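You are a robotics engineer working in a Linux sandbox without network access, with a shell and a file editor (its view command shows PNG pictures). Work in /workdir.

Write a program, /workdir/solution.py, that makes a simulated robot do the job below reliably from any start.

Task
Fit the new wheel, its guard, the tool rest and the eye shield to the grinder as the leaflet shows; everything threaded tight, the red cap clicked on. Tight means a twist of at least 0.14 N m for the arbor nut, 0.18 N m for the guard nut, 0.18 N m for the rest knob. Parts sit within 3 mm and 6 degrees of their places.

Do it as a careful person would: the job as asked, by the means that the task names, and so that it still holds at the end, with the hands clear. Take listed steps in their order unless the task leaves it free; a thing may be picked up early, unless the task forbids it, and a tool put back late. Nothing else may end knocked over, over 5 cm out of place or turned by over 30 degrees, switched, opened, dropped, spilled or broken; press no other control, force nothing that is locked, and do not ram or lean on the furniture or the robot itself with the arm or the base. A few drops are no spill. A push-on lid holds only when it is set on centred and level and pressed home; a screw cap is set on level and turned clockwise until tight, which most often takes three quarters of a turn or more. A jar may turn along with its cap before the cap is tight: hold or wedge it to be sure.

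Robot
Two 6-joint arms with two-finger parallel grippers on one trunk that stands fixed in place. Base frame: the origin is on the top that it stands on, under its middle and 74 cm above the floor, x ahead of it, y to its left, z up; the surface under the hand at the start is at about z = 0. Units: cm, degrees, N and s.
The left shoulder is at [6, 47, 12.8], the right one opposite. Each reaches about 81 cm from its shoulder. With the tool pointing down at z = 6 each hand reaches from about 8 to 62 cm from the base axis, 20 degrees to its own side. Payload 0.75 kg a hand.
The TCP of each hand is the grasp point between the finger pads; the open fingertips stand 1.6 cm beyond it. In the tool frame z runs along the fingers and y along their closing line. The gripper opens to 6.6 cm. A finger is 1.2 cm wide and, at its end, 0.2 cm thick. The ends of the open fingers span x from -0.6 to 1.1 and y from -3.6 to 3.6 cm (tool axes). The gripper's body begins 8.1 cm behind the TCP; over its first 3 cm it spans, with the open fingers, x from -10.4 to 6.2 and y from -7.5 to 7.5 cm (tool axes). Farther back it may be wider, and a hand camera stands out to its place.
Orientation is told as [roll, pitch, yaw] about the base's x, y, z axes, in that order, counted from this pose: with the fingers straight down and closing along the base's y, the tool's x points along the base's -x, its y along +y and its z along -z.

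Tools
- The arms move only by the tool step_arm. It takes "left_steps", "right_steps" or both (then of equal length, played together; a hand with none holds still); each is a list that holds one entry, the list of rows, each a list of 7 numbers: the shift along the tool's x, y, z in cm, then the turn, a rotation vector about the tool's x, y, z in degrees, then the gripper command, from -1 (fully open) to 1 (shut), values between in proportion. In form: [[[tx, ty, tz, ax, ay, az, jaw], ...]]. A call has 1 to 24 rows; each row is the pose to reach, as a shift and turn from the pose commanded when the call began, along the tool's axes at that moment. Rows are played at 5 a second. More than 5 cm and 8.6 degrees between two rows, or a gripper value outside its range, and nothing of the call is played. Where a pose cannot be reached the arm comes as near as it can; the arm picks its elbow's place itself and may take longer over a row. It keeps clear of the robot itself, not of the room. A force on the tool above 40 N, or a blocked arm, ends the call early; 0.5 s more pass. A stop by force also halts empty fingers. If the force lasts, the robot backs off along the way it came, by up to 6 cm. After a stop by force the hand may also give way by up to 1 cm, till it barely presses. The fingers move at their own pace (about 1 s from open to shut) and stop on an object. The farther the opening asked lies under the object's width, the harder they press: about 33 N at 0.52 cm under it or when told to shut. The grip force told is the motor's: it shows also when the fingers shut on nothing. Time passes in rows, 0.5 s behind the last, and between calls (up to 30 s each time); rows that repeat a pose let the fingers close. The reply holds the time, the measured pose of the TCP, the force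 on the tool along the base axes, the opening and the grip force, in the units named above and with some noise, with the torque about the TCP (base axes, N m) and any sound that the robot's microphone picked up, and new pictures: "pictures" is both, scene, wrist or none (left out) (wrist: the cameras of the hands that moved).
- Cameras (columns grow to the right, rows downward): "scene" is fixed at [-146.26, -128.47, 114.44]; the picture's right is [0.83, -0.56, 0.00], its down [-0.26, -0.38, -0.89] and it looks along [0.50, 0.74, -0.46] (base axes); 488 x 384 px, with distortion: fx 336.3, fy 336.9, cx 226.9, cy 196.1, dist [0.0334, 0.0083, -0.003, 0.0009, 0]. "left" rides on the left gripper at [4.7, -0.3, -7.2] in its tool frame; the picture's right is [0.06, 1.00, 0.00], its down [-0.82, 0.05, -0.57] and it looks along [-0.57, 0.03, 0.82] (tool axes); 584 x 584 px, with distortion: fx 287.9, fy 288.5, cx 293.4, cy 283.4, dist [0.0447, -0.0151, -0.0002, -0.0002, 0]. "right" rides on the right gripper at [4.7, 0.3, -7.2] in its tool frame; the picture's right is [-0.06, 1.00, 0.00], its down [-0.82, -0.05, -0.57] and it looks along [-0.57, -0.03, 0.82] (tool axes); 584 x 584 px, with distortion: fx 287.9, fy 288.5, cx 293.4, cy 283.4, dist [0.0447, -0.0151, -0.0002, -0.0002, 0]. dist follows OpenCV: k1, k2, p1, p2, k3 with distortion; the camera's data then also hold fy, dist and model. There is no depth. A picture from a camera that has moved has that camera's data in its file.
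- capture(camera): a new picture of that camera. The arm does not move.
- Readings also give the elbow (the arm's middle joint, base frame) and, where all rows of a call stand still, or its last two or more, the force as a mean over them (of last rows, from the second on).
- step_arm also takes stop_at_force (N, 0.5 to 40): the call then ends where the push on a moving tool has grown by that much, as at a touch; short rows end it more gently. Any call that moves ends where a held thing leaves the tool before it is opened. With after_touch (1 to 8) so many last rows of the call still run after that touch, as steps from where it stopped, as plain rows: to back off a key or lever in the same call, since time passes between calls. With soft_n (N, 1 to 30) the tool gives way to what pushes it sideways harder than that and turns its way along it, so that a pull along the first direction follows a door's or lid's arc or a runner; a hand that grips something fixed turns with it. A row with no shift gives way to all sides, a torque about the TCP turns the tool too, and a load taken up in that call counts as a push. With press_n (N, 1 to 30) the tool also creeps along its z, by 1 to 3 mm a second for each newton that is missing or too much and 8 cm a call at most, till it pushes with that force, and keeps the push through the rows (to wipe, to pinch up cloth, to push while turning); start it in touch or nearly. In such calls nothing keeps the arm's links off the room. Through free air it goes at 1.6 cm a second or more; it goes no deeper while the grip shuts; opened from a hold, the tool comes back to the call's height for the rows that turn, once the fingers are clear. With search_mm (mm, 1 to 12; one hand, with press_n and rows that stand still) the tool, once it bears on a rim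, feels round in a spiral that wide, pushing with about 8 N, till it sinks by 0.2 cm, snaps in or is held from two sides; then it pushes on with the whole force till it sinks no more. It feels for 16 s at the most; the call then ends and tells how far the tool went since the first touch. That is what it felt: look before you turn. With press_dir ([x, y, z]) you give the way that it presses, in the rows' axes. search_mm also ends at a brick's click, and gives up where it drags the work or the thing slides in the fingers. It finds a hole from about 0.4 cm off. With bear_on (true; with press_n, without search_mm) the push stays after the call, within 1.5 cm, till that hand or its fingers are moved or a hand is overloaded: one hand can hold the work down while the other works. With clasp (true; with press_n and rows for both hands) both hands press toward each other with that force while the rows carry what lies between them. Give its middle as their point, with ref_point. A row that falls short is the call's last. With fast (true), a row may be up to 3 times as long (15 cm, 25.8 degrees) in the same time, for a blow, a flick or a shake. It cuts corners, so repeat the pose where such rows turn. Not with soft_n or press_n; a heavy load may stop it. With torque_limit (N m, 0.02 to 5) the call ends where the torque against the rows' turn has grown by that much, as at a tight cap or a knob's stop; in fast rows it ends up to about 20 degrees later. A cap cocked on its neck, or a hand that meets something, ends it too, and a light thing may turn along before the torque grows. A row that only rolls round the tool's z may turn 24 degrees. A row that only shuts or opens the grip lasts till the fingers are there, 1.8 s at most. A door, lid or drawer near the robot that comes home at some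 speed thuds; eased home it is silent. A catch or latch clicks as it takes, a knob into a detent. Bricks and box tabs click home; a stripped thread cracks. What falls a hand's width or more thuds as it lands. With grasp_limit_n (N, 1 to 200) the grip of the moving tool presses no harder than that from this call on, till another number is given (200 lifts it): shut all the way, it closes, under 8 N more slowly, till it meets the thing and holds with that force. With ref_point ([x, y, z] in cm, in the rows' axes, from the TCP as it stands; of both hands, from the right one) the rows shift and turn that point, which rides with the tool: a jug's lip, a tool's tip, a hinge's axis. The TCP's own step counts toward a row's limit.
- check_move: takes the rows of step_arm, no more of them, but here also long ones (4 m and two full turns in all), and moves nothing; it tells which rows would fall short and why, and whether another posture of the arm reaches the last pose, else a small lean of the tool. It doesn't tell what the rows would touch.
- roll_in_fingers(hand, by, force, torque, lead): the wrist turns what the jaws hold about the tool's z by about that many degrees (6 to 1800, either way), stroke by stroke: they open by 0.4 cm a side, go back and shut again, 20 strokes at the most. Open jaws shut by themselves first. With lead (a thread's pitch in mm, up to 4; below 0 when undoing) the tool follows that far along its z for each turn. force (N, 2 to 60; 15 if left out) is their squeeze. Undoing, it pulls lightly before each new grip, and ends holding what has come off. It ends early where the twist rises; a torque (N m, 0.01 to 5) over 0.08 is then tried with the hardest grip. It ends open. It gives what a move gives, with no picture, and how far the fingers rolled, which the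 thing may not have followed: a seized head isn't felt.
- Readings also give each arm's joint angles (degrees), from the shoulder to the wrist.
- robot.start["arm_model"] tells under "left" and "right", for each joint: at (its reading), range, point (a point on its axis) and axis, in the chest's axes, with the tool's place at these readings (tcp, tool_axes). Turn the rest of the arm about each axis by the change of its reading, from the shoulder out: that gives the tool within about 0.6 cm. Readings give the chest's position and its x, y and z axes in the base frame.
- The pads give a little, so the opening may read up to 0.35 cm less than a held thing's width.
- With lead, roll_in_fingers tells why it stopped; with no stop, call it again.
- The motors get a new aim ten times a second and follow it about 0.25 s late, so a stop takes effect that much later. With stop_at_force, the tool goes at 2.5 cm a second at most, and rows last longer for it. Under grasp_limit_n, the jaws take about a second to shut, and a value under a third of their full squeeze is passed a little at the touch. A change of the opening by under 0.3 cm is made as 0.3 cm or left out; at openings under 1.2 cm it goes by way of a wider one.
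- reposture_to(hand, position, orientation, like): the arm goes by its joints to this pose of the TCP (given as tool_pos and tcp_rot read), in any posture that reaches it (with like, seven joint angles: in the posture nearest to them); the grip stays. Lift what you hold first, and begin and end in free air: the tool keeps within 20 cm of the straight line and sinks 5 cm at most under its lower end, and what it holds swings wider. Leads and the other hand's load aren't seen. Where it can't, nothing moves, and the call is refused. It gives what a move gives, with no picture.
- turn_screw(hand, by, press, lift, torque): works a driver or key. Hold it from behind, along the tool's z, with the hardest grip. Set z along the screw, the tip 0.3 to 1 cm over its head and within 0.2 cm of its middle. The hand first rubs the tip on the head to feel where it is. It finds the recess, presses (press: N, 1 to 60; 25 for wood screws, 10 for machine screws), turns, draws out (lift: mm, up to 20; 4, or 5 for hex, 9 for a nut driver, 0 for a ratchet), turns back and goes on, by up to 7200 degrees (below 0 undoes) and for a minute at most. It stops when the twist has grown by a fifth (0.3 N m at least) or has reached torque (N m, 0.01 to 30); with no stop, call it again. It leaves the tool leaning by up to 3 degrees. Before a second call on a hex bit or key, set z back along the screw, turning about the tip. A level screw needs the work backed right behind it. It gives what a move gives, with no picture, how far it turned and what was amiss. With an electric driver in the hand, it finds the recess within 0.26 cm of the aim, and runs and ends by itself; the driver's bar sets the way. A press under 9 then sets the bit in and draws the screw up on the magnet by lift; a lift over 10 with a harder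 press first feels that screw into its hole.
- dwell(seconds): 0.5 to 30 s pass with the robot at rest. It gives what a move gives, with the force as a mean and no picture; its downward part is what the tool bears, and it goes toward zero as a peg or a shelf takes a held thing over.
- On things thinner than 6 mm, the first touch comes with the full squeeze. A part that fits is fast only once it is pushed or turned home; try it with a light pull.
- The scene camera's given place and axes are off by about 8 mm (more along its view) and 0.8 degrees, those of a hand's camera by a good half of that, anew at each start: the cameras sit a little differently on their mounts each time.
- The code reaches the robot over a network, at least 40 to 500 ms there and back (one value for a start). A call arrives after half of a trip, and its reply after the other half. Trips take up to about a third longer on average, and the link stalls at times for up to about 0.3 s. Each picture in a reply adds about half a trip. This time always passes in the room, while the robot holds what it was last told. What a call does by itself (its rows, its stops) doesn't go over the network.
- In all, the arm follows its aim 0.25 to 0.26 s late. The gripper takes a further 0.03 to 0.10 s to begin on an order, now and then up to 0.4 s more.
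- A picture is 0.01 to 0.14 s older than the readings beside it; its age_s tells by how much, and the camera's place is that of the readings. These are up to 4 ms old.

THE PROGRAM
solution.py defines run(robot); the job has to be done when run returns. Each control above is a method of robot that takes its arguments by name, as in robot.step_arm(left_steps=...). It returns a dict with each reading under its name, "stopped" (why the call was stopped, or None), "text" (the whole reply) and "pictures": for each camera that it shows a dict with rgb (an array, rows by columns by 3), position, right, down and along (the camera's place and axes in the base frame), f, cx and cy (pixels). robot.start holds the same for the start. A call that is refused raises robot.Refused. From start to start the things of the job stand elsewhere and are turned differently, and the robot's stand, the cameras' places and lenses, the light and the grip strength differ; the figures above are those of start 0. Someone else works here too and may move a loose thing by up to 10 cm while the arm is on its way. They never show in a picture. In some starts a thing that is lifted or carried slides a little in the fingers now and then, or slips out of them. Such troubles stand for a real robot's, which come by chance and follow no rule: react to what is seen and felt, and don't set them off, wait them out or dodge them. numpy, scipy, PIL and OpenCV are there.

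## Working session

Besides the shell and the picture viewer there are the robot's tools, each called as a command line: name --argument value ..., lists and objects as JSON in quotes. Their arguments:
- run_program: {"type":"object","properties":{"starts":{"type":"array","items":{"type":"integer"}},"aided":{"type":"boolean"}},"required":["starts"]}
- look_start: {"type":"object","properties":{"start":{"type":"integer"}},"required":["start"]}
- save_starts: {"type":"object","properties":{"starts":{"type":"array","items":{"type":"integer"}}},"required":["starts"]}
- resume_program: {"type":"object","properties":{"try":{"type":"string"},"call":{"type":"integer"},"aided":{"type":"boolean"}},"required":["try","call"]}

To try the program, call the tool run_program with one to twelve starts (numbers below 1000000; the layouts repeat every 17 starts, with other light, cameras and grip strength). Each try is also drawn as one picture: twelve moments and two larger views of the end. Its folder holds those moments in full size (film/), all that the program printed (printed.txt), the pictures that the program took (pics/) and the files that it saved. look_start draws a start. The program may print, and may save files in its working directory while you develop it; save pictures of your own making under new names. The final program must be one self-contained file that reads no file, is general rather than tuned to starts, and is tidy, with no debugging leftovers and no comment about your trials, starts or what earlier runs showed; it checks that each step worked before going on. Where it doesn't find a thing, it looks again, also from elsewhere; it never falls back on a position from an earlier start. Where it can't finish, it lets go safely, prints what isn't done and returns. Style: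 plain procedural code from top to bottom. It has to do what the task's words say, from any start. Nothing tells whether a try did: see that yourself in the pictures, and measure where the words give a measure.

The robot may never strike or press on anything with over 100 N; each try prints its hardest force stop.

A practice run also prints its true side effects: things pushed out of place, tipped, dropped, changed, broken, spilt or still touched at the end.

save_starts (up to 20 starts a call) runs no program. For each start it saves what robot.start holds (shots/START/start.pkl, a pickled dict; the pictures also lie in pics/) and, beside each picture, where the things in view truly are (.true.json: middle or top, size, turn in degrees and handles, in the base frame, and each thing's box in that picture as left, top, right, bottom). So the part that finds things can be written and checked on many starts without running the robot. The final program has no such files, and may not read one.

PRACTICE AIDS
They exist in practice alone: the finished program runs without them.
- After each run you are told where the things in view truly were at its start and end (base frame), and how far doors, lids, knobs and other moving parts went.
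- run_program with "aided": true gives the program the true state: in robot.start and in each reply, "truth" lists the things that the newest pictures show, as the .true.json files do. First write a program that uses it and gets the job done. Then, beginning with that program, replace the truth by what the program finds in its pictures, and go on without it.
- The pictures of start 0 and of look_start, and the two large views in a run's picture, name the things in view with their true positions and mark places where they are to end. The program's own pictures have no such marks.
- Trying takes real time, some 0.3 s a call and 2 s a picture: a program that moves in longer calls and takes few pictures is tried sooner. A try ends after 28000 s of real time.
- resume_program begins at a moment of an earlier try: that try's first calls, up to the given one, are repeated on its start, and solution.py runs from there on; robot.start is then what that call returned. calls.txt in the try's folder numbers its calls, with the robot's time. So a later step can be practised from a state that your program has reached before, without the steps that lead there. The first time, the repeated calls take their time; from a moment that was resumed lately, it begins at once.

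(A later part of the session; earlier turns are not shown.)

```bash
cd /workdir; cat src/s2c_models.py src/s7b_right.py | cut -c1-220; cat dev/ed.py
```

```text
# ----------------------------------------------------------------------------- shapes of the grinder and its parts
# The grinder's frame lies on the table under the shaft. A part's frame lies at the foot of its main hole,
# turned as the part sits on the grinder.

PLATE, STUD_TIP, SHAFT_TIP, POST_TIP = 12.6, 18.4, 18., 19.05
STUD_ANGLES = (0., 115., -115.)
STUDS = [tuple(turned((8.1, 0.), angle)) for angle in STUD_ANGLES]
POST, REST_SCREW, REST_PIN = (-7.8, 6.25), (-9.4, -5.4), (-9.4, -3.)


def square(half, x=0., y=0.):
    return rectangle(x - half, x + half, y - half, y + half)


def pin(radius, at, bottom, top):
    return prism(circle(radius, *at), bottom, top - .13), prism(circle(radius - .11, *at), top - .03, top)


def grinder_model():
    rest_arm = np.vstack([(-3.5, .99), circle(.5, -10.3, -1.66, 107., 180.), circle(.5, -10.3, -6.45, 180., 270.), (-8.38, -6.95), (-2.5, -3.66)])
    solids = [prism(circle(5.), 10.55, PLATE, circle(1.82)), prism(circle(4.9), 10.55, 12., seen=False),
              prism(lug(141.3, 3., 3.39, 10., 1.), 11.77, PLATE), prism(rest_arm, 11.77, PLATE),
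              prism(square(.4, *POST), PLATE, 18.2), *pin(.27, POST, 18.2, POST_TIP),
              *pin(.3, REST_SCREW, PLATE, 14.1), *pin(.3, REST_PIN, PLATE, 13.5),
              prism(circle(.75), 12., 13.8), *pin(.6, (0., 0.), 13.8, SHAFT_TIP),
              prism(rectangle(-5.1, 5.1, -8.8, -7.85), 1.5, 11.15), prism(rectangle(-4.4, 3.2, -8., -3.), 4.8, 10., seen=False),
              prism(circle(4.7), 4.8, 10.55, seen=False), prism(rectangle(-6., 6., -5., 6.1), 1.5, 4.8), prism(rectangle(-6.8, 6.8, -9.2, 7.1), 0., 1.5)]
    for angle, stud in zip(STUD_ANGLES, STUDS):
        solids += [prism(lug(angle, 3., 3.29, 8.1, 1.), 11.77, PLATE), *pin(.3, stud, PLATE, STUD_TIP)]
    return model(*solids)


def guard_plate(bottom, top, *holes):
    disc = np.vstack([circle(7.1, 0., 0., -140., 130.), circle(3.6, 0., 0., 130., 220.)])
    return [prism(disc, bottom, top, *holes)] + [prism(lug(angle, 6., 2.75, 8.1, 1.09), bottom, top, circle(.38, *stud))
                                                 for angle, stud in zip(STUD_ANGLES, STUDS)]


def knob_outline(radius):
    angles = np.radians(np.arange(32) * 11.25)
    return np.c_[np.cos(angles), np.sin(angles)] * (radius + .15 * np.cos(4 * angles))[:, None]


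GRINDER = grinder_model()
SHAPES = {
    'grinder': GRINDER,
    'leaflet': model(prism(rectangle(0., 6., -21.1, 21.1), 0., .7)),
    'bearing': model(ring(3.5, 1.58, 0., 1.1), ring(3.05, 2.07, 1.1, 1.11)),
    'guard back': model(*guard_plate(0., .3, circle(1.93)), ring(4.75, 3.87, .3, 1.3)),
    'collar': model(ring(2.5, 1.73, 0., 1.)),
    'flange': model(ring(4.4, 1.36, 0., .67), ring(1.5, 1.36, .67, .8), prism(circle(1.1), .67, .8, circle(.72), seen=False)),
    'bush': model(ring(2.48, 1.3, .08, 1.43)),
    'wheel': model(ring(12.5, 2.58, 0., 1.6), ring(6.3, 2.58, 1.6, 1.61)),
    'arbor nut': model(ring(2.94, 1.25, .19, 1.2), ring(1.9, 1.25, 0., .19)),
    'sleeve': model(ring(1.3, .7, 0., 4.5)),
    'hood': model(*guard_plate(4.5, 4.8), prism(circle(2.2), 4.8, 6.1),
                  prism(np.vstack([circle(7.1, 0., 0., -140., 130.), circle(6.85, 0., 0., 130., -140.)]), 0., 4.5)),
    'guard nut': model(ring(2.58, .63, .75, 1.6), ring(1.3, .63, 0., .75)),
    'tool rest': model(prism(rectangle(-1.4, 1.4, -1.5, 3.75), 0., .7, circle(.36), circle(.36, 0., 2.4)),
                       prism(rectangle(-1.4, 2.87, 3.75, 4.22), .1, 5.2)),
    'knob': model(prism(knob_outline(1.37), 1.57, 2.27), prism(knob_outline(1.17), 2.48, 2.5), ring(1.8, .62, 0., 1.57), ring(1.06, .62, -.01, 0.)),
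    'spark guard': model(prism([(-1.1, 1.1), (-1.1, -1.), (2.2, -2.55), (2.55, -2.2), (1., 1.1)], 0., .8, square(.45)),
                         prism(turned(rectangle(1.45, 3.45, -.14, .14), -45.), .8, 4.2)),
    'eye shield': model(prism(square(.85), 0., 4.8, square(.45)), prism(turned(rectangle(1.04, 7.22, -.15, .15), -140.), 0., 4.8)),
    'cap': model(prism(circle(.85), 0., 1.27, circle(.3), rounded=True), prism(circle(.77), 1.35, 1.36)),
    'block': model(prism(circle(3.6), 0., .9), prism(circle(2.2), .9, 2.92)),
    'peg board': model(prism(rectangle(-1.8, 1.8, -6., 6.), 0., 1.2), *[prism(circle(.24, 0., y), 1.2, 2.8) for y in (-4.2, 0., 4.2)]),
}
LEAFLET = model(prism(rectangle(0., 30.2, -21.1, 21.1), -.1, 0.), prism(rectangle(0., 30.2, -21.1, 21.1), -9., -.2, seen=False))
LEAFLET_FOOT = model(prism(rectangle(0., 20., -21.1, 21.1), 0., .6, seen=False))
LEAFLET_LEAN = np.array([0., 0., .5]), rot_y(-60.2)
ARM_FOOT = model(prism(turned(circle(11.4)[::8], 22.5), 0., 2.2, seen=False), prism(circle(7.), 2.2, 17., seen=False),
                 prism(rectangle(-19., 0., -6., 6.), 0., 8., seen=False))
ROBOT = [(model(prism(circle(5.2), 0., 60., seen=False)), upright(0., 0.)), (ARM_FOOT, upright(5.6, 47.)), (ARM_FOOT, upright(5.6, -47.))]


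# ----------------------------------------------------------------------------- setting a fallen part upright

# Further grips, for parts that may lie on the faces by which they are mostly held; and where plates are gripped across their thickness.
SIDE_GRIPS = {'tool rest': [((0., 1., .35), 90., 2.8, 0., 0.), ((.73, 3.985, 3.5), 90., 4.27, 0., 1.)],
              'spark guard': [((-.45, -.22, .4), 0., 2.65, 0., 6.), ((.22, .45, .4), 90., 2.65, 0., 6.)]}
PLATES = {'spark guard': (-.1, .1, .4), 'tool rest': (0., 1.2, .35)}
LEANS, LYING_GAP = np.arange(-180., 180., 5.), .55


def has_fallen(part):
    return lean_of(part['pose']) > (35. if part['kind'] in WIDE else LEVEL)


def closing_lines(kind, pose):
    """The lines along which the fingers can close on a part: (middle, axes with y along the line, width, drawback, the end that is to come up)."""
    centre, repeats = weight_centre(SHAPES[kind]), LOOKS[kind][1]
    middle = np.array(PLATES.get(kind, (0., 0., SHAPES[kind]['high'][2] / 2)))
    lines = [(middle, rot_x(side), 2 * middle[2], 1., 1) for side in (-90., 90.) if middle[2] < 1.]
    for middle, direction, width, _, drawback in GRIPS[kind] + SIDE_GRIPS.get(kind, []):
        if direction is not None:
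            sides = direction + np.arange(0., 360., 90. if repeats == 4 else 180.)
        else:
            sides = heading(pose[1][2]) + np.arange(0., 360., 180. if is_aslant(pose) else 20.)
        lines += [(centre + end * (middle - centre), rot_z(side), width, drawback, end) for side in sides for end in (1, -1)[:1 + (kind == 'sleeve')]]
    return lines


def lying_grasps(kind, pose):
    """The ways to grip a part as it lies, with the fingers anywhere round their closing line and clear of the table."""
    grasps = []
    for middle, frame, width, drawback, end in closing_lines(kind, pose):
        fingers = hand_balls(width + 2 * LYING_GAP)[:-len(BOX_BALLS), :3]
        for tilt in LEANS:
            axes = pose[1] @ frame @ tool_axes(0., tilt)
            position = pose[0] + pose[1] @ middle - axes @ (FINGERTIP - (0., 0., .6))
            rise = max(0., .05 - (position + fingers @ axes.T)[:, 2].min())
            at = compose(invert(pose), (position + rise * UP, axes))
            if axes[2, 2] < -.35 and abs(axes[2, 1]) < .8 and rise < .7 and spares_part(kind, at, width):
                grasps.append({'pose': at, 'width': width, 'tilt': tilt * (frame[2, 2] > .5), 'end': end, 'leeway': .3,
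                               'cost': drawback + 2 * rise + 8 * axes[2, 1] ** 2})
    return grasps


@functools.lru_cache(None)
def outcomes(kind, azimuth, end):
    """For each lean toward an azimuth in which a part may be let go: its pose on the table, and the cost of its fall and of the work that is left then."""
    centre, index = weight_centre(SHAPES[kind]), np.arange(len(LEANS))
    turns = np.array([rot_y(lean) @ rot_z(-azimuth) for lean in LEANS])
    heights = -((corners_of(*SHAPES[kind]['solids']) - centre) @ turns[:, 2].T).min(0)
    for _ in LEANS:
        beside = (index[:, None] + (0, -1, 1)) % len(LEANS)
        index = beside[np.arange(len(LEANS)), heights[beside].argmin(1)]
    left = np.abs(LEANS[index]) if end > 0 else 180. - np.abs(LEANS[index])
    left = np.minimum(left, 180. - left) if kind in REVERSIBLE else left
    cost = np.where(left < LEVEL, 0., 7. + left / 12)
    cost = sum(share * np.roll(cost, shift) for shift, share in zip(range(-2, 3), (.1, .2, .4, .2, .1)))
    return heights[:, None] * UP - turns @ centre, turns, cost + np.abs(wrap(LEANS - LEANS[index])) / 15


def releases(kind, grasp):
    """The poses, but for their place and turn on the table, in which a part held with the grasp can be let go: (cost, pose)."""
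    (position, axes), balls, found = grasp['pose'], hand_balls(grasp['width'], 2), []
    about_line = heading(axes[:, 1]) + 90. if abs(axes[2, 1]) < .5 else heading(axes[:, 2])
    for azimuth in about_line + np.arange(0., 180., 45.):
        origins, turns, costs = outcomes(kind, round(azimuth) % 180, grasp['end'])
        heights = origins[:, 2] + (position + balls[:, :3] @ axes.T) @ turns[:, 2].T - balls[:, 3:]
        drops, (_, roll, down) = np.maximum(0., -heights[:-len(BOX_BALLS)].min(0)), -(turns[:, 2] @ axes).T
        costs = costs + 4 * drops + 3 * roll ** 2 + (np.maximum(0., .65 - down) / .3) ** 2
        free = (drops < .7) & (heights[-len(BOX_BALLS):].min(0) + drops > -.25) & (down > .25)
        found += [(costs[index], (origins[index] + drops[index] * UP, turns[index])) for index in np.flatnonzero(free)]
    return found


def plan_righting(part):
    """The move that best turns a fallen part toward upright: picked up with the hand leaning one way, set down with it leaning the other."""
    kind, obstacles, options = part['kind'], things(part), []
    grasps = lying_grasps(kind, part['pose'])
    for hand in HANDS:
        takes = rated(hand, [part['pose']], grasps, pick_path, (LYING_GAP,), obstacles, kind)
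        takes = sorted(zip(grasps, takes), key=lambda pair: pair[0]['cost'] + pair[1][0])
        for rank, (grasp, take) in enumerate(takes):
            alike = any(all(before[key] == grasp[key] for key in ('tilt', 'width', 'end')) for before, _ in takes[:rank])
            if take[0] < math.inf and not (alike and LOOKS[kind][1] != 1):
                options += [(grasp['cost'] + take[0] + cost, hand, grasp, take[2], rest) for cost, rest in releases(kind, grasp)]
    best, spots = {'cost': math.inf}, free_spots(kind, obstacles)
    for rank, (cost, hand, grasp, opening, rest) in enumerate(sorted(options, key=lambda option: option[0])[:600]):
        if cost < best['cost'] - .5 and (rank < 150 or best['cost'] == math.inf):
            stands = [compose(upright(*spot, yaw), rest) for spot in spots for yaw in np.arange(0., 360., 20.)]
            give, stand, _ = rated(hand, stands, [grasp], pick_path, (.6,), obstacles, kind)[0]
            if cost + give < best['cost']:
                best = {'cost': cost + give, 'hand': hand, 'part': part, 'grasp': grasp, 'stand': part['pose'], 'opening': opening, 'to': stand, 'staged': True}
    return best
def sub(p,*pairs):
    p='/workdir/'+p; s=open(p).read()
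    for a,b in zip(pairs[::2],pairs[1::2]):
        assert s.count(a)==1,(p,a,s.count(a))
        s=s.replace(a,b)
    open(p,'w').write(s)
def between(p,a,b,new):
    p='/workdir/'+p; s=open(p).read(); i=s.index(a); j=s.index(b,i) if b else len(s); open(p,'w').write(s[:i]+new+s[j:])
```

```bash
cd /workdir; cat src/s1_kin.py src/s2a_solids.py src/s2b_hand.py src/s3_cam.py
```

```text
"""Fits wheel, guard, tool rest and eye shield to a bench grinder with two arms.

The arms first look the bench over and calibrate themselves on what they see. Then each part of
the leaflet is found, picked up, measured in the fingers, set on its pin and checked in place.
Lengths are in cm, angles in degrees. A pose is a pair (position, rotation matrix) in the base frame.
"""
import functools
import math
import re

import cv2
import numpy as np
from scipy.spatial import ConvexHull, KDTree
from scipy.spatial.transform import Rotation

cv2.setNumThreads(1)

# ----------------------------------------------------------------------------- geometry of the arms

HANDS = ('left', 'right')
SHOULDER = {'left': np.array([6., 47., 12.81]), 'right': np.array([6., -47., 12.81])}
ELBOW_OFFSET, UPPER_ARM, FOREARM, HAND_LENGTH = 5.955, 30., 30., 19.98
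JOINT_MIN = np.array([-175., -104., 2., -175., -105., -175.])
JOINT_MAX = np.array([175., 70., 178., 175., 126., 175.])
TOOL_DOWN = np.diag([-1., 1., -1.])
WRIST_TO_TOOL = np.array([[0., 0., 1.], [0., 1., 0.], [-1., 0., 0.]])
UP = np.array([0., 0., 1.])
OPEN = 6.6

# Joint offsets (6), shift (3) and turn (3) of the camera on its mount, per arm; found anew in each run.
calibration = {hand: np.zeros(12) for hand in HANDS}


def rot_x(angle):
    c, s = math.cos(math.radians(angle)), math.sin(math.radians(angle))
    return np.array([[1., 0., 0.], [0., c, -s], [0., s, c]])


def rot_y(angle):
    c, s = math.cos(math.radians(angle)), math.sin(math.radians(angle))
    return np.array([[c, 0., s], [0., 1., 0.], [-s, 0., c]])


def rot_z(angle):
    c, s = math.cos(math.radians(angle)), math.sin(math.radians(angle))
    return np.array([[c, -s, 0.], [s, c, 0.], [0., 0., 1.]])


def rot_vec(vector):
    return cv2.Rodrigues(np.radians(np.asarray(vector, float)))[0]


def vec_of(rotation):
    return Rotation.from_matrix(rotation).as_rotvec(degrees=True)


def wrap(angle):
    return (angle + 180.) % 360. - 180.


def heading(vector):
    return math.degrees(math.atan2(vector[1], vector[0]))


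def norm(vector):
    return float(np.linalg.norm(vector))


def compose(a, b):
    return a[0] + a[1] @ b[0], a[1] @ b[1]


def invert(a):
    return -a[1].T @ a[0], a[1].T


def shifted(pose, by):
    return pose[0] + np.asarray(by, float), pose[1]


def at_height(pose, height):
    return np.r_[pose[0][:2], height], pose[1]


def upright(x, y, z=0., yaw=0.):
    return np.array([x, y, z], float), rot_z(yaw)


def yaw_of(pose):
    return heading(pose[1][:, 0])


def lean_of(pose):
    return math.degrees(math.acos(max(-1., min(1., pose[1][2, 2]))))


def tool_axes(azimuth, tilt):
    """Fingers closing level, leaning from straight down by tilt toward the azimuth."""
    return rot_z(azimuth) @ rot_y(-tilt) @ TOOL_DOWN


def arm_points(hand, q):
    """Elbow, wrist and tool pose for the six joint angles."""
    waist = rot_z(q[0])
    elbow = SHOULDER[hand] + waist @ rot_y(q[1]) @ (ELBOW_OFFSET, 0., UPPER_ARM)
    forearm = waist @ rot_y(q[1] + q[2] - 90.)
    wrist = elbow + FOREARM * forearm[:, 0]
    axes = forearm @ rot_x(q[3]) @ rot_y(q[4]) @ rot_x(q[5]) @ WRIST_TO_TOOL
    return elbow, wrist, (wrist + HAND_LENGTH * axes[:, 2], axes)


def forward(hand, q):
    return arm_points(hand, q)[2]


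def inverse(hand, pose):
    """Joint angles for a tool pose, elbow up and wrist unflipped; None if it is too far."""
    wrist = pose[0] - HAND_LENGTH * pose[1][:, 2] - SHOULDER[hand]
    upper = math.hypot(ELBOW_OFFSET, UPPER_ARM)
    cosine = (wrist @ wrist - upper ** 2 - FOREARM ** 2) / (2 * upper * FOREARM)
    if abs(cosine) > 1:
        return None
    bend, offset = math.acos(cosine), math.atan2(ELBOW_OFFSET, UPPER_ARM)
    q1 = heading(wrist)
    q2 = math.degrees(math.atan2(math.hypot(wrist[0], wrist[1]), wrist[2]) - offset
                      - math.atan2(FOREARM * math.sin(bend), upper + FOREARM * cosine))
    q3 = math.degrees(bend + offset)
    w = (rot_z(q1) @ rot_y(q2 + q3 - 90.)).T @ pose[1] @ WRIST_TO_TOOL.T
    return np.array([q1, q2, q3, math.degrees(math.atan2(w[1, 0], -w[2, 0])),
                     math.degrees(math.acos(max(-1., min(1., w[0, 0])))), math.degrees(math.atan2(w[0, 1], w[0, 2]))])


def jacobian(hand, q):
    """Tool shift (cm) and turn (degrees), in base axes, for a degree of each joint."""
    elbow, wrist, (tcp, axes) = arm_points(hand, q)
    across = rot_z(q[0])[:, 1]
    forearm = rot_z(q[0]) @ rot_y(q[1] + q[2] - 90.) @ rot_x(q[3])
    turn = np.array([UP, across, across, forearm[:, 0], forearm[:, 1], axes[:, 2]])
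    lever = tcp - np.array([SHOULDER[hand], SHOULDER[hand], elbow, wrist, wrist, wrist])
    return np.vstack([np.radians(np.cross(turn, lever)).T, turn.T])


def pose_error(goal, pose):
    return np.r_[goal[0] - pose[0], vec_of(goal[1] @ pose[1].T)]


def read_joints(reply, hand):
    """The motors' angles, sharpened with the finer reading of the tool's position."""
    q = np.array(reply[hand + '_joint angles'], float)[[0, 1, 3, 4, 5, 6]]
    if hand == 'left':
        q = q * (-1, 1, 1, -1, 1, -1)
    roll, pitch, yaw = reply[hand + '_tcp_rot']
    told = np.array(reply[hand + '_tool_pos'], float), rot_z(yaw) @ rot_y(pitch) @ rot_x(roll) @ TOOL_DOWN
    weight = 1 / np.array([.012, .012, .012, .06, .06, .06])
    system = np.vstack([jacobian(hand, q) * weight[:, None], np.eye(6) / .035])
    return q + np.linalg.lstsq(system, np.r_[pose_error(told, forward(hand, q)) * weight, np.zeros(6)], rcond=None)[0]


def camera_mount(hand, errors):
    """Pose of a hand's camera in its tool frame."""
    side = 1. if hand == 'right' else -1.
    axes = rot_z(3.43 * side) @ rot_y(-35.11) @ rot_z(90.)
    return np.array([4.73, .29 * side, -7.17]) + errors[6:9], axes @ rot_vec(errors[9:12])


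def true_tool(hand, q, errors=None):
    return forward(hand, q + (calibration[hand] if errors is None else errors)[:6])


def true_camera(hand, q, errors=None):
    errors = calibration[hand] if errors is None else errors
    return compose(true_tool(hand, q, errors), camera_mount(hand, errors))




# ----------------------------------------------------------------------------- solids
# A model is a set of upright prisms with points along their edges. A thing is a pair (model, pose).

EDGE_STEP, FIELD_STEP, FIELD_REACH = .1, .08, 4.


def circle(radius, x=0., y=0., first=0., last=360.):
    sides = 20 if radius < .7 else 32 if radius < 3 else 64
    angles = np.radians(np.linspace(first, last, math.ceil(sides * abs(last - first) / 360) + 1))
    return np.c_[x + radius * np.cos(angles), y + radius * np.sin(angles)][:-1 if last - first == 360 else None]


def rectangle(x0, x1, y0, y1):
    return np.array([[x0, y0], [x1, y0], [x1, y1], [x0, y1]], float)


def turned(outline, angle):
    return np.asarray(outline, float) @ rot_z(angle)[:2, :2].T


def lug(angle, root, root_width, tip, tip_radius):
    """An arm that runs outward at an angle and ends in a round tip."""
    return turned(np.vstack([[root, -root_width / 2], circle(tip_radius, tip, 0., -90., 90.), [root, root_width / 2]]), angle)


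def prism(outline, bottom, top, *holes, seen=True, rounded=False):
    """Unseen prisms hide things and get in the way, but their edges are not looked for; rounded ones show no upper edge."""
    loops = [np.asarray(loop, float) for loop in (outline,) + holes]
    loops = [loop if (cv2.contourArea(loop.astype(np.float32), True) > 0) == (i == 0) else loop[::-1] for i, loop in enumerate(loops)]
    return {'loops': loops, 'start': np.vstack(loops), 'end': np.vstack([np.roll(loop, -1, 0) for loop in loops]),
            'low': np.r_[loops[0].min(0), bottom], 'high': np.r_[loops[0].max(0), top], 'seen': seen, 'rounded': rounded}


def ring(outer, inner, bottom, top):
    return prism(circle(outer / 2), bottom, top, circle(inner / 2))


def cuts_prism(solid, points, ends):
    """Which of the lines from points to ends pass through the prism."""
    way = ends - points
    rise = np.where(np.abs(way[:, 2]) < 1e-6, 1e-6, way[:, 2])
    at_bottom, at_top = np.clip((solid['low'][2] - points[:, 2]) / rise, 0, 1), np.clip((solid['high'][2] - points[:, 2]) / rise, 0, 1)
    a, b = points[:, :2] + at_bottom[:, None] * way[:, :2], points[:, :2] + at_top[:, None] * way[:, :2]
    cut = (at_bottom != at_top) & (np.maximum(a, b) > solid['low'][:2]).all(1) & (np.minimum(a, b) < solid['high'][:2]).all(1)
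    if cut.any():
        a, u = a[cut], (b - a)[cut] + (1e-6, 1.3e-6)
        across = np.c_[-u[:, 1], u[:, 0]]
        own = (across * a).sum(1)[:, None]
        side_start, side_end = across @ solid['start'].T - own, across @ solid['end'].T - own
        line, edge = np.nonzero((side_start > 0) != (side_end > 0))
        share = side_start[line, edge] / (side_start[line, edge] - side_end[line, edge])
        crossing = solid['start'][edge] + share[:, None] * (solid['end'] - solid['start'])[edge]
        along = ((crossing - a[line]) * u[line]).sum(1) / (u[line] ** 2).sum(1)
        cut[cut] = (np.bincount(line, (along > 0) & (along < 1), len(a)) > 0) | (np.bincount(line, along > 0, len(a)) % 2 == 1)
    return cut


def prism_edges(solid):
    """Rows of point, tangent, the normals of the two faces that meet there, and whether they meet smoothly."""
    rows, bottom, top = [], solid['low'][2], solid['high'][2]
    heights = np.linspace(bottom, top, 2 * max(1, round((top - bottom) / EDGE_STEP + .01)) + 1)[1::2]
    for loop in solid['loops']:
        sides = np.c_[np.roll(loop, -1, 0) - loop, np.zeros(len(loop))]
        lengths = np.linalg.norm(sides, axis=1)
        tangents = sides / lengths[:, None]
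        normals = np.cross(tangents, UP)
        run = np.r_[0, np.cumsum(lengths)]
        spots = np.linspace(0, run[-1], 2 * max(12, round(run[-1] / EDGE_STEP + .01)) + 1)[1::2] - 1e-3
        side = np.searchsorted(run, spots) - 1
        flat = loop[side] + tangents[side, :2] * (spots - run[side])[:, None]
        for height, face in ((bottom, -UP), (top, UP))[:1 if solid['rounded'] else 2]:
            rows.append(np.c_[flat, np.full(len(flat), height), tangents[side], normals[side], np.tile(face, (len(flat), 1)), np.zeros(len(flat))])
        for corner, normal, before in zip(loop, normals, np.roll(normals, 1, 0)):
            rows.append(np.c_[np.tile(corner, (len(heights), 1)), heights, np.tile(np.r_[UP, normal, before, normal @ before > .85], (len(heights), 1))])
    return np.vstack(rows)


def model(*solids):
    edges = [np.zeros((0, 13))]
    for solid in solids:
        if solid['seen']:
            rows = prism_edges(solid)
            beside = rows[:, :3] + .02 * (rows[:, 6:9] + rows[:, 9:12] * (1, 1, -1))
            edges.append(rows[~np.any([cuts_prism(other, beside, beside + 1e-4) for other in solids], 0)])
    return {'solids': solids, 'edges': np.vstack(edges),
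            'low': np.min([solid['low'] for solid in solids], 0), 'high': np.max([solid['high'] for solid in solids], 0)}


def corners_of(*solids):
    return np.vstack([np.c_[solid['loops'][0], np.full(len(solid['loops'][0]), z)] for solid in solids for z in (solid['low'][2], solid['high'][2])])


def weight_centre(shape):
    if 'centre' not in shape:
        points = np.stack(np.meshgrid(*np.linspace(shape['low'], shape['high'], 81)[1::2].T), -1).reshape(-1, 3)
        shape['centre'] = points[np.any([cuts_prism(solid, points, points + 1e-4) for solid in shape['solids']], 0)].mean(0)
    return shape['centre']


def hidden_by(things, points, eye):
    hidden = np.zeros(len(points), bool)
    for shape, (origin, axes) in things:
        local, local_eye = (points - origin) @ axes, (eye - origin) @ axes
        if len(local) and (np.maximum(local.max(0), local_eye) > shape['low']).all() and (np.minimum(local.min(0), local_eye) < shape['high']).all():
            for solid in shape['solids']:
                hidden |= cuts_prism(solid, local, local_eye)
    return hidden


def outline_field(solid):
    """Signed level distance from the prism's outline, on a grid around it."""
    if 'field' not in solid:
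        corner = solid['low'][:2] - FIELD_REACH
        inside = np.zeros(np.ceil((solid['high'][:2] + FIELD_REACH - corner) / FIELD_STEP).astype(int)[::-1] + 2, np.uint8)
        cv2.fillPoly(inside, [np.round((loop - corner) / FIELD_STEP * 16).astype(np.int32) for loop in solid['loops']], 1, shift=4)
        solid['field'] = (cv2.distanceTransform(1 - inside, cv2.DIST_L2, 5) - cv2.distanceTransform(inside, cv2.DIST_L2, 5)) * np.float32(FIELD_STEP)
    return solid['field']


def distance_to(things, points):
    """Distance of each point from the nearest of the things, up to FIELD_REACH."""
    flat = np.asarray(points, np.float32).reshape(-1, 3)
    x, y, z = flat.T.copy()
    nearest = np.full(len(flat), FIELD_REACH, np.float32)
    for shape, (origin, axes) in things:
        middle, half = origin + axes @ (shape['low'] + shape['high']) / 2, np.abs(axes) @ ((shape['high'] - shape['low']) / 2 + FIELD_REACH)
        middle, half = middle.astype(np.float32), half.astype(np.float32)
        near = np.flatnonzero((np.abs(z - middle[2]) < half[2]) & (np.abs(y - middle[1]) < half[1]) & (np.abs(x - middle[0]) < half[0]))
        local = (flat[near] - origin) @ axes
        for solid in shape['solids'] if len(near) else ():
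            close = np.flatnonzero(((local > solid['low'] - FIELD_REACH) & (local < solid['high'] + FIELD_REACH)).all(1))
            cell = ((local[close, :2] - solid['low'][:2] + FIELD_REACH) / FIELD_STEP + .5).astype(int)
            level = outline_field(solid)[cell[:, 1], cell[:, 0]]
            vertical = np.maximum(solid['low'][2] - local[close, 2], local[close, 2] - solid['high'][2])
            distance = np.hypot(np.maximum(level, 0), np.maximum(vertical, 0)) + np.minimum(np.maximum(level, vertical), 0)
            nearest[near[close]] = np.minimum(nearest[near[close]], distance)
    return nearest.reshape(np.shape(points)[:-1])


# ----------------------------------------------------------------------------- shape of the hand

# Sections of a finger along the tool's z: z, far x, near x, inner y, outer y (from half the opening).
FINGER = np.array([[1.56, -.14, .9, 0., .02], [.5, -.52, 1.14, .1, .41], [-.6, -.91, 1.36, .21, .89], [-1.8, -1.33, 1.6, .33, 1.42],
                   [-3., -1.75, 1.84, .44, 1.95], [-4.2, -2.18, 2.16, .56, 2.31], [-5.4, -2.6, 2.55, .68, 2.7], [-8.1, -2., 2., .8, 2.75]])
FINGER_CORNERS = np.array([[[x, y, z] for x, y in ((far, inner), (near, inner), (near, outer), (far, outer))] for z, far, near, inner, outer in FINGER])
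FINGER_FACES = np.unique(ConvexHull(FINGER_CORNERS.reshape(-1, 3)).equations.round(4), axis=0)
FINGERTIP = np.array([.38, 0., 1.56])


def behind_fingers(view, points, margin=.1):
    """Which points the view's own fingers hide."""
    origin, axes = view['tool']
    hidden = np.zeros(len(points), bool)
    for side in (-1, 1):
        ends = (np.vstack([points, view['pose'][0]]) - origin) @ axes * (1, side, 1) - (0, view['opening'] / 2, 0)
        outside = ends @ FINGER_FACES[:, :3].T + FINGER_FACES[:, 3] - margin
        start, change = outside[:-1], outside[-1] - outside[:-1] + 1e-9
        enters, leaves = np.where(change < 0, -start / change, 0).max(1), np.where(change > 0, -start / change, 1).min(1)
        hidden |= np.maximum(enters, 0) < np.minimum(leaves, 1)
    return hidden
# ----------------------------------------------------------------------------- pictures

def make_view(hand, q, opening, picture):
    """A hand camera's picture with its lens, the arm's state and the camera's true pose."""
    view = {'hand': hand, 'q': q, 'opening': opening, 'rgb': np.asarray(picture['rgb'], np.uint8),
            'focal': np.array([picture['f'], picture.get('fy', picture['f'])], float),
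            'centre': np.array([picture['cx'], picture['cy']], float),
            'dist': np.array(picture.get('dist', np.zeros(5)), float)}
    pose_view(view)
    return view


def pose_view(view):
    view['tool'] = true_tool(view['hand'], view['q'])
    view['pose'] = true_camera(view['hand'], view['q'])


def to_pixels(view, local):
    """Pixels of points given in the camera's frame; points behind it land far outside the picture."""
    depth = np.maximum(local[..., 2], .3)
    x, y = np.clip(local[..., 0] / depth, -1.6, 1.6), np.clip(local[..., 1] / depth, -1.6, 1.6)
    k1, k2, p1, p2, k3 = view['dist']
    r2 = np.minimum(x * x + y * y, 2.3)
    gain = 1 + r2 * (k1 + r2 * (k2 + r2 * k3))
    pixels = np.stack([x * gain + 2 * p1 * x * y + p2 * (r2 + 2 * x * x), y * gain + p1 * (r2 + 2 * y * y) + 2 * p2 * x * y], -1)
    return np.where(local[..., 2:] > .3, pixels * view['focal'] + view['centre'], -999.)


def project(view, points):
    return to_pixels(view, (np.asarray(points, float) - view['pose'][0]) @ view['pose'][1])


def local_rays(view, pixels):
    lens = np.array([[view['focal'][0], 0, view['centre'][0]], [0, view['focal'][1], view['centre'][1]], [0, 0, 1.]])
    flat = cv2.undistortPoints(np.asarray(pixels, float).reshape(-1, 1, 2), lens, view['dist']).reshape(-1, 2)
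    return np.c_[flat, np.ones(len(flat))]


def hit_level(camera, rays, height):
    """Where rays of a camera, given in its own frame, meet a level plane."""
    rays = rays @ camera[1].T
    return camera[0] + rays * ((height - camera[0][2]) / np.minimum(rays[:, 2], -1e-3))[:, None]


def in_picture(view, pixels, margin=4):
    rows, columns = view['rgb'].shape[:2]
    return ((pixels[..., 0] > margin) & (pixels[..., 0] < columns - 1 - margin)
            & (pixels[..., 1] > margin) & (pixels[..., 1] < rows - 1 - margin))


def sample(image, pixels, mode=cv2.INTER_LINEAR):
    """Values of an image at a two-dimensional array of pixels."""
    return cv2.remap(image, np.ascontiguousarray(pixels, np.float32), None, mode, borderMode=cv2.BORDER_CONSTANT)


def level_grid(low, high, step, height):
    x, y = np.meshgrid(np.arange(low[0], high[0], step, dtype=np.float32), np.arange(low[1], high[1], step, dtype=np.float32))
    return np.dstack([x, y, np.full_like(x, height)])
```

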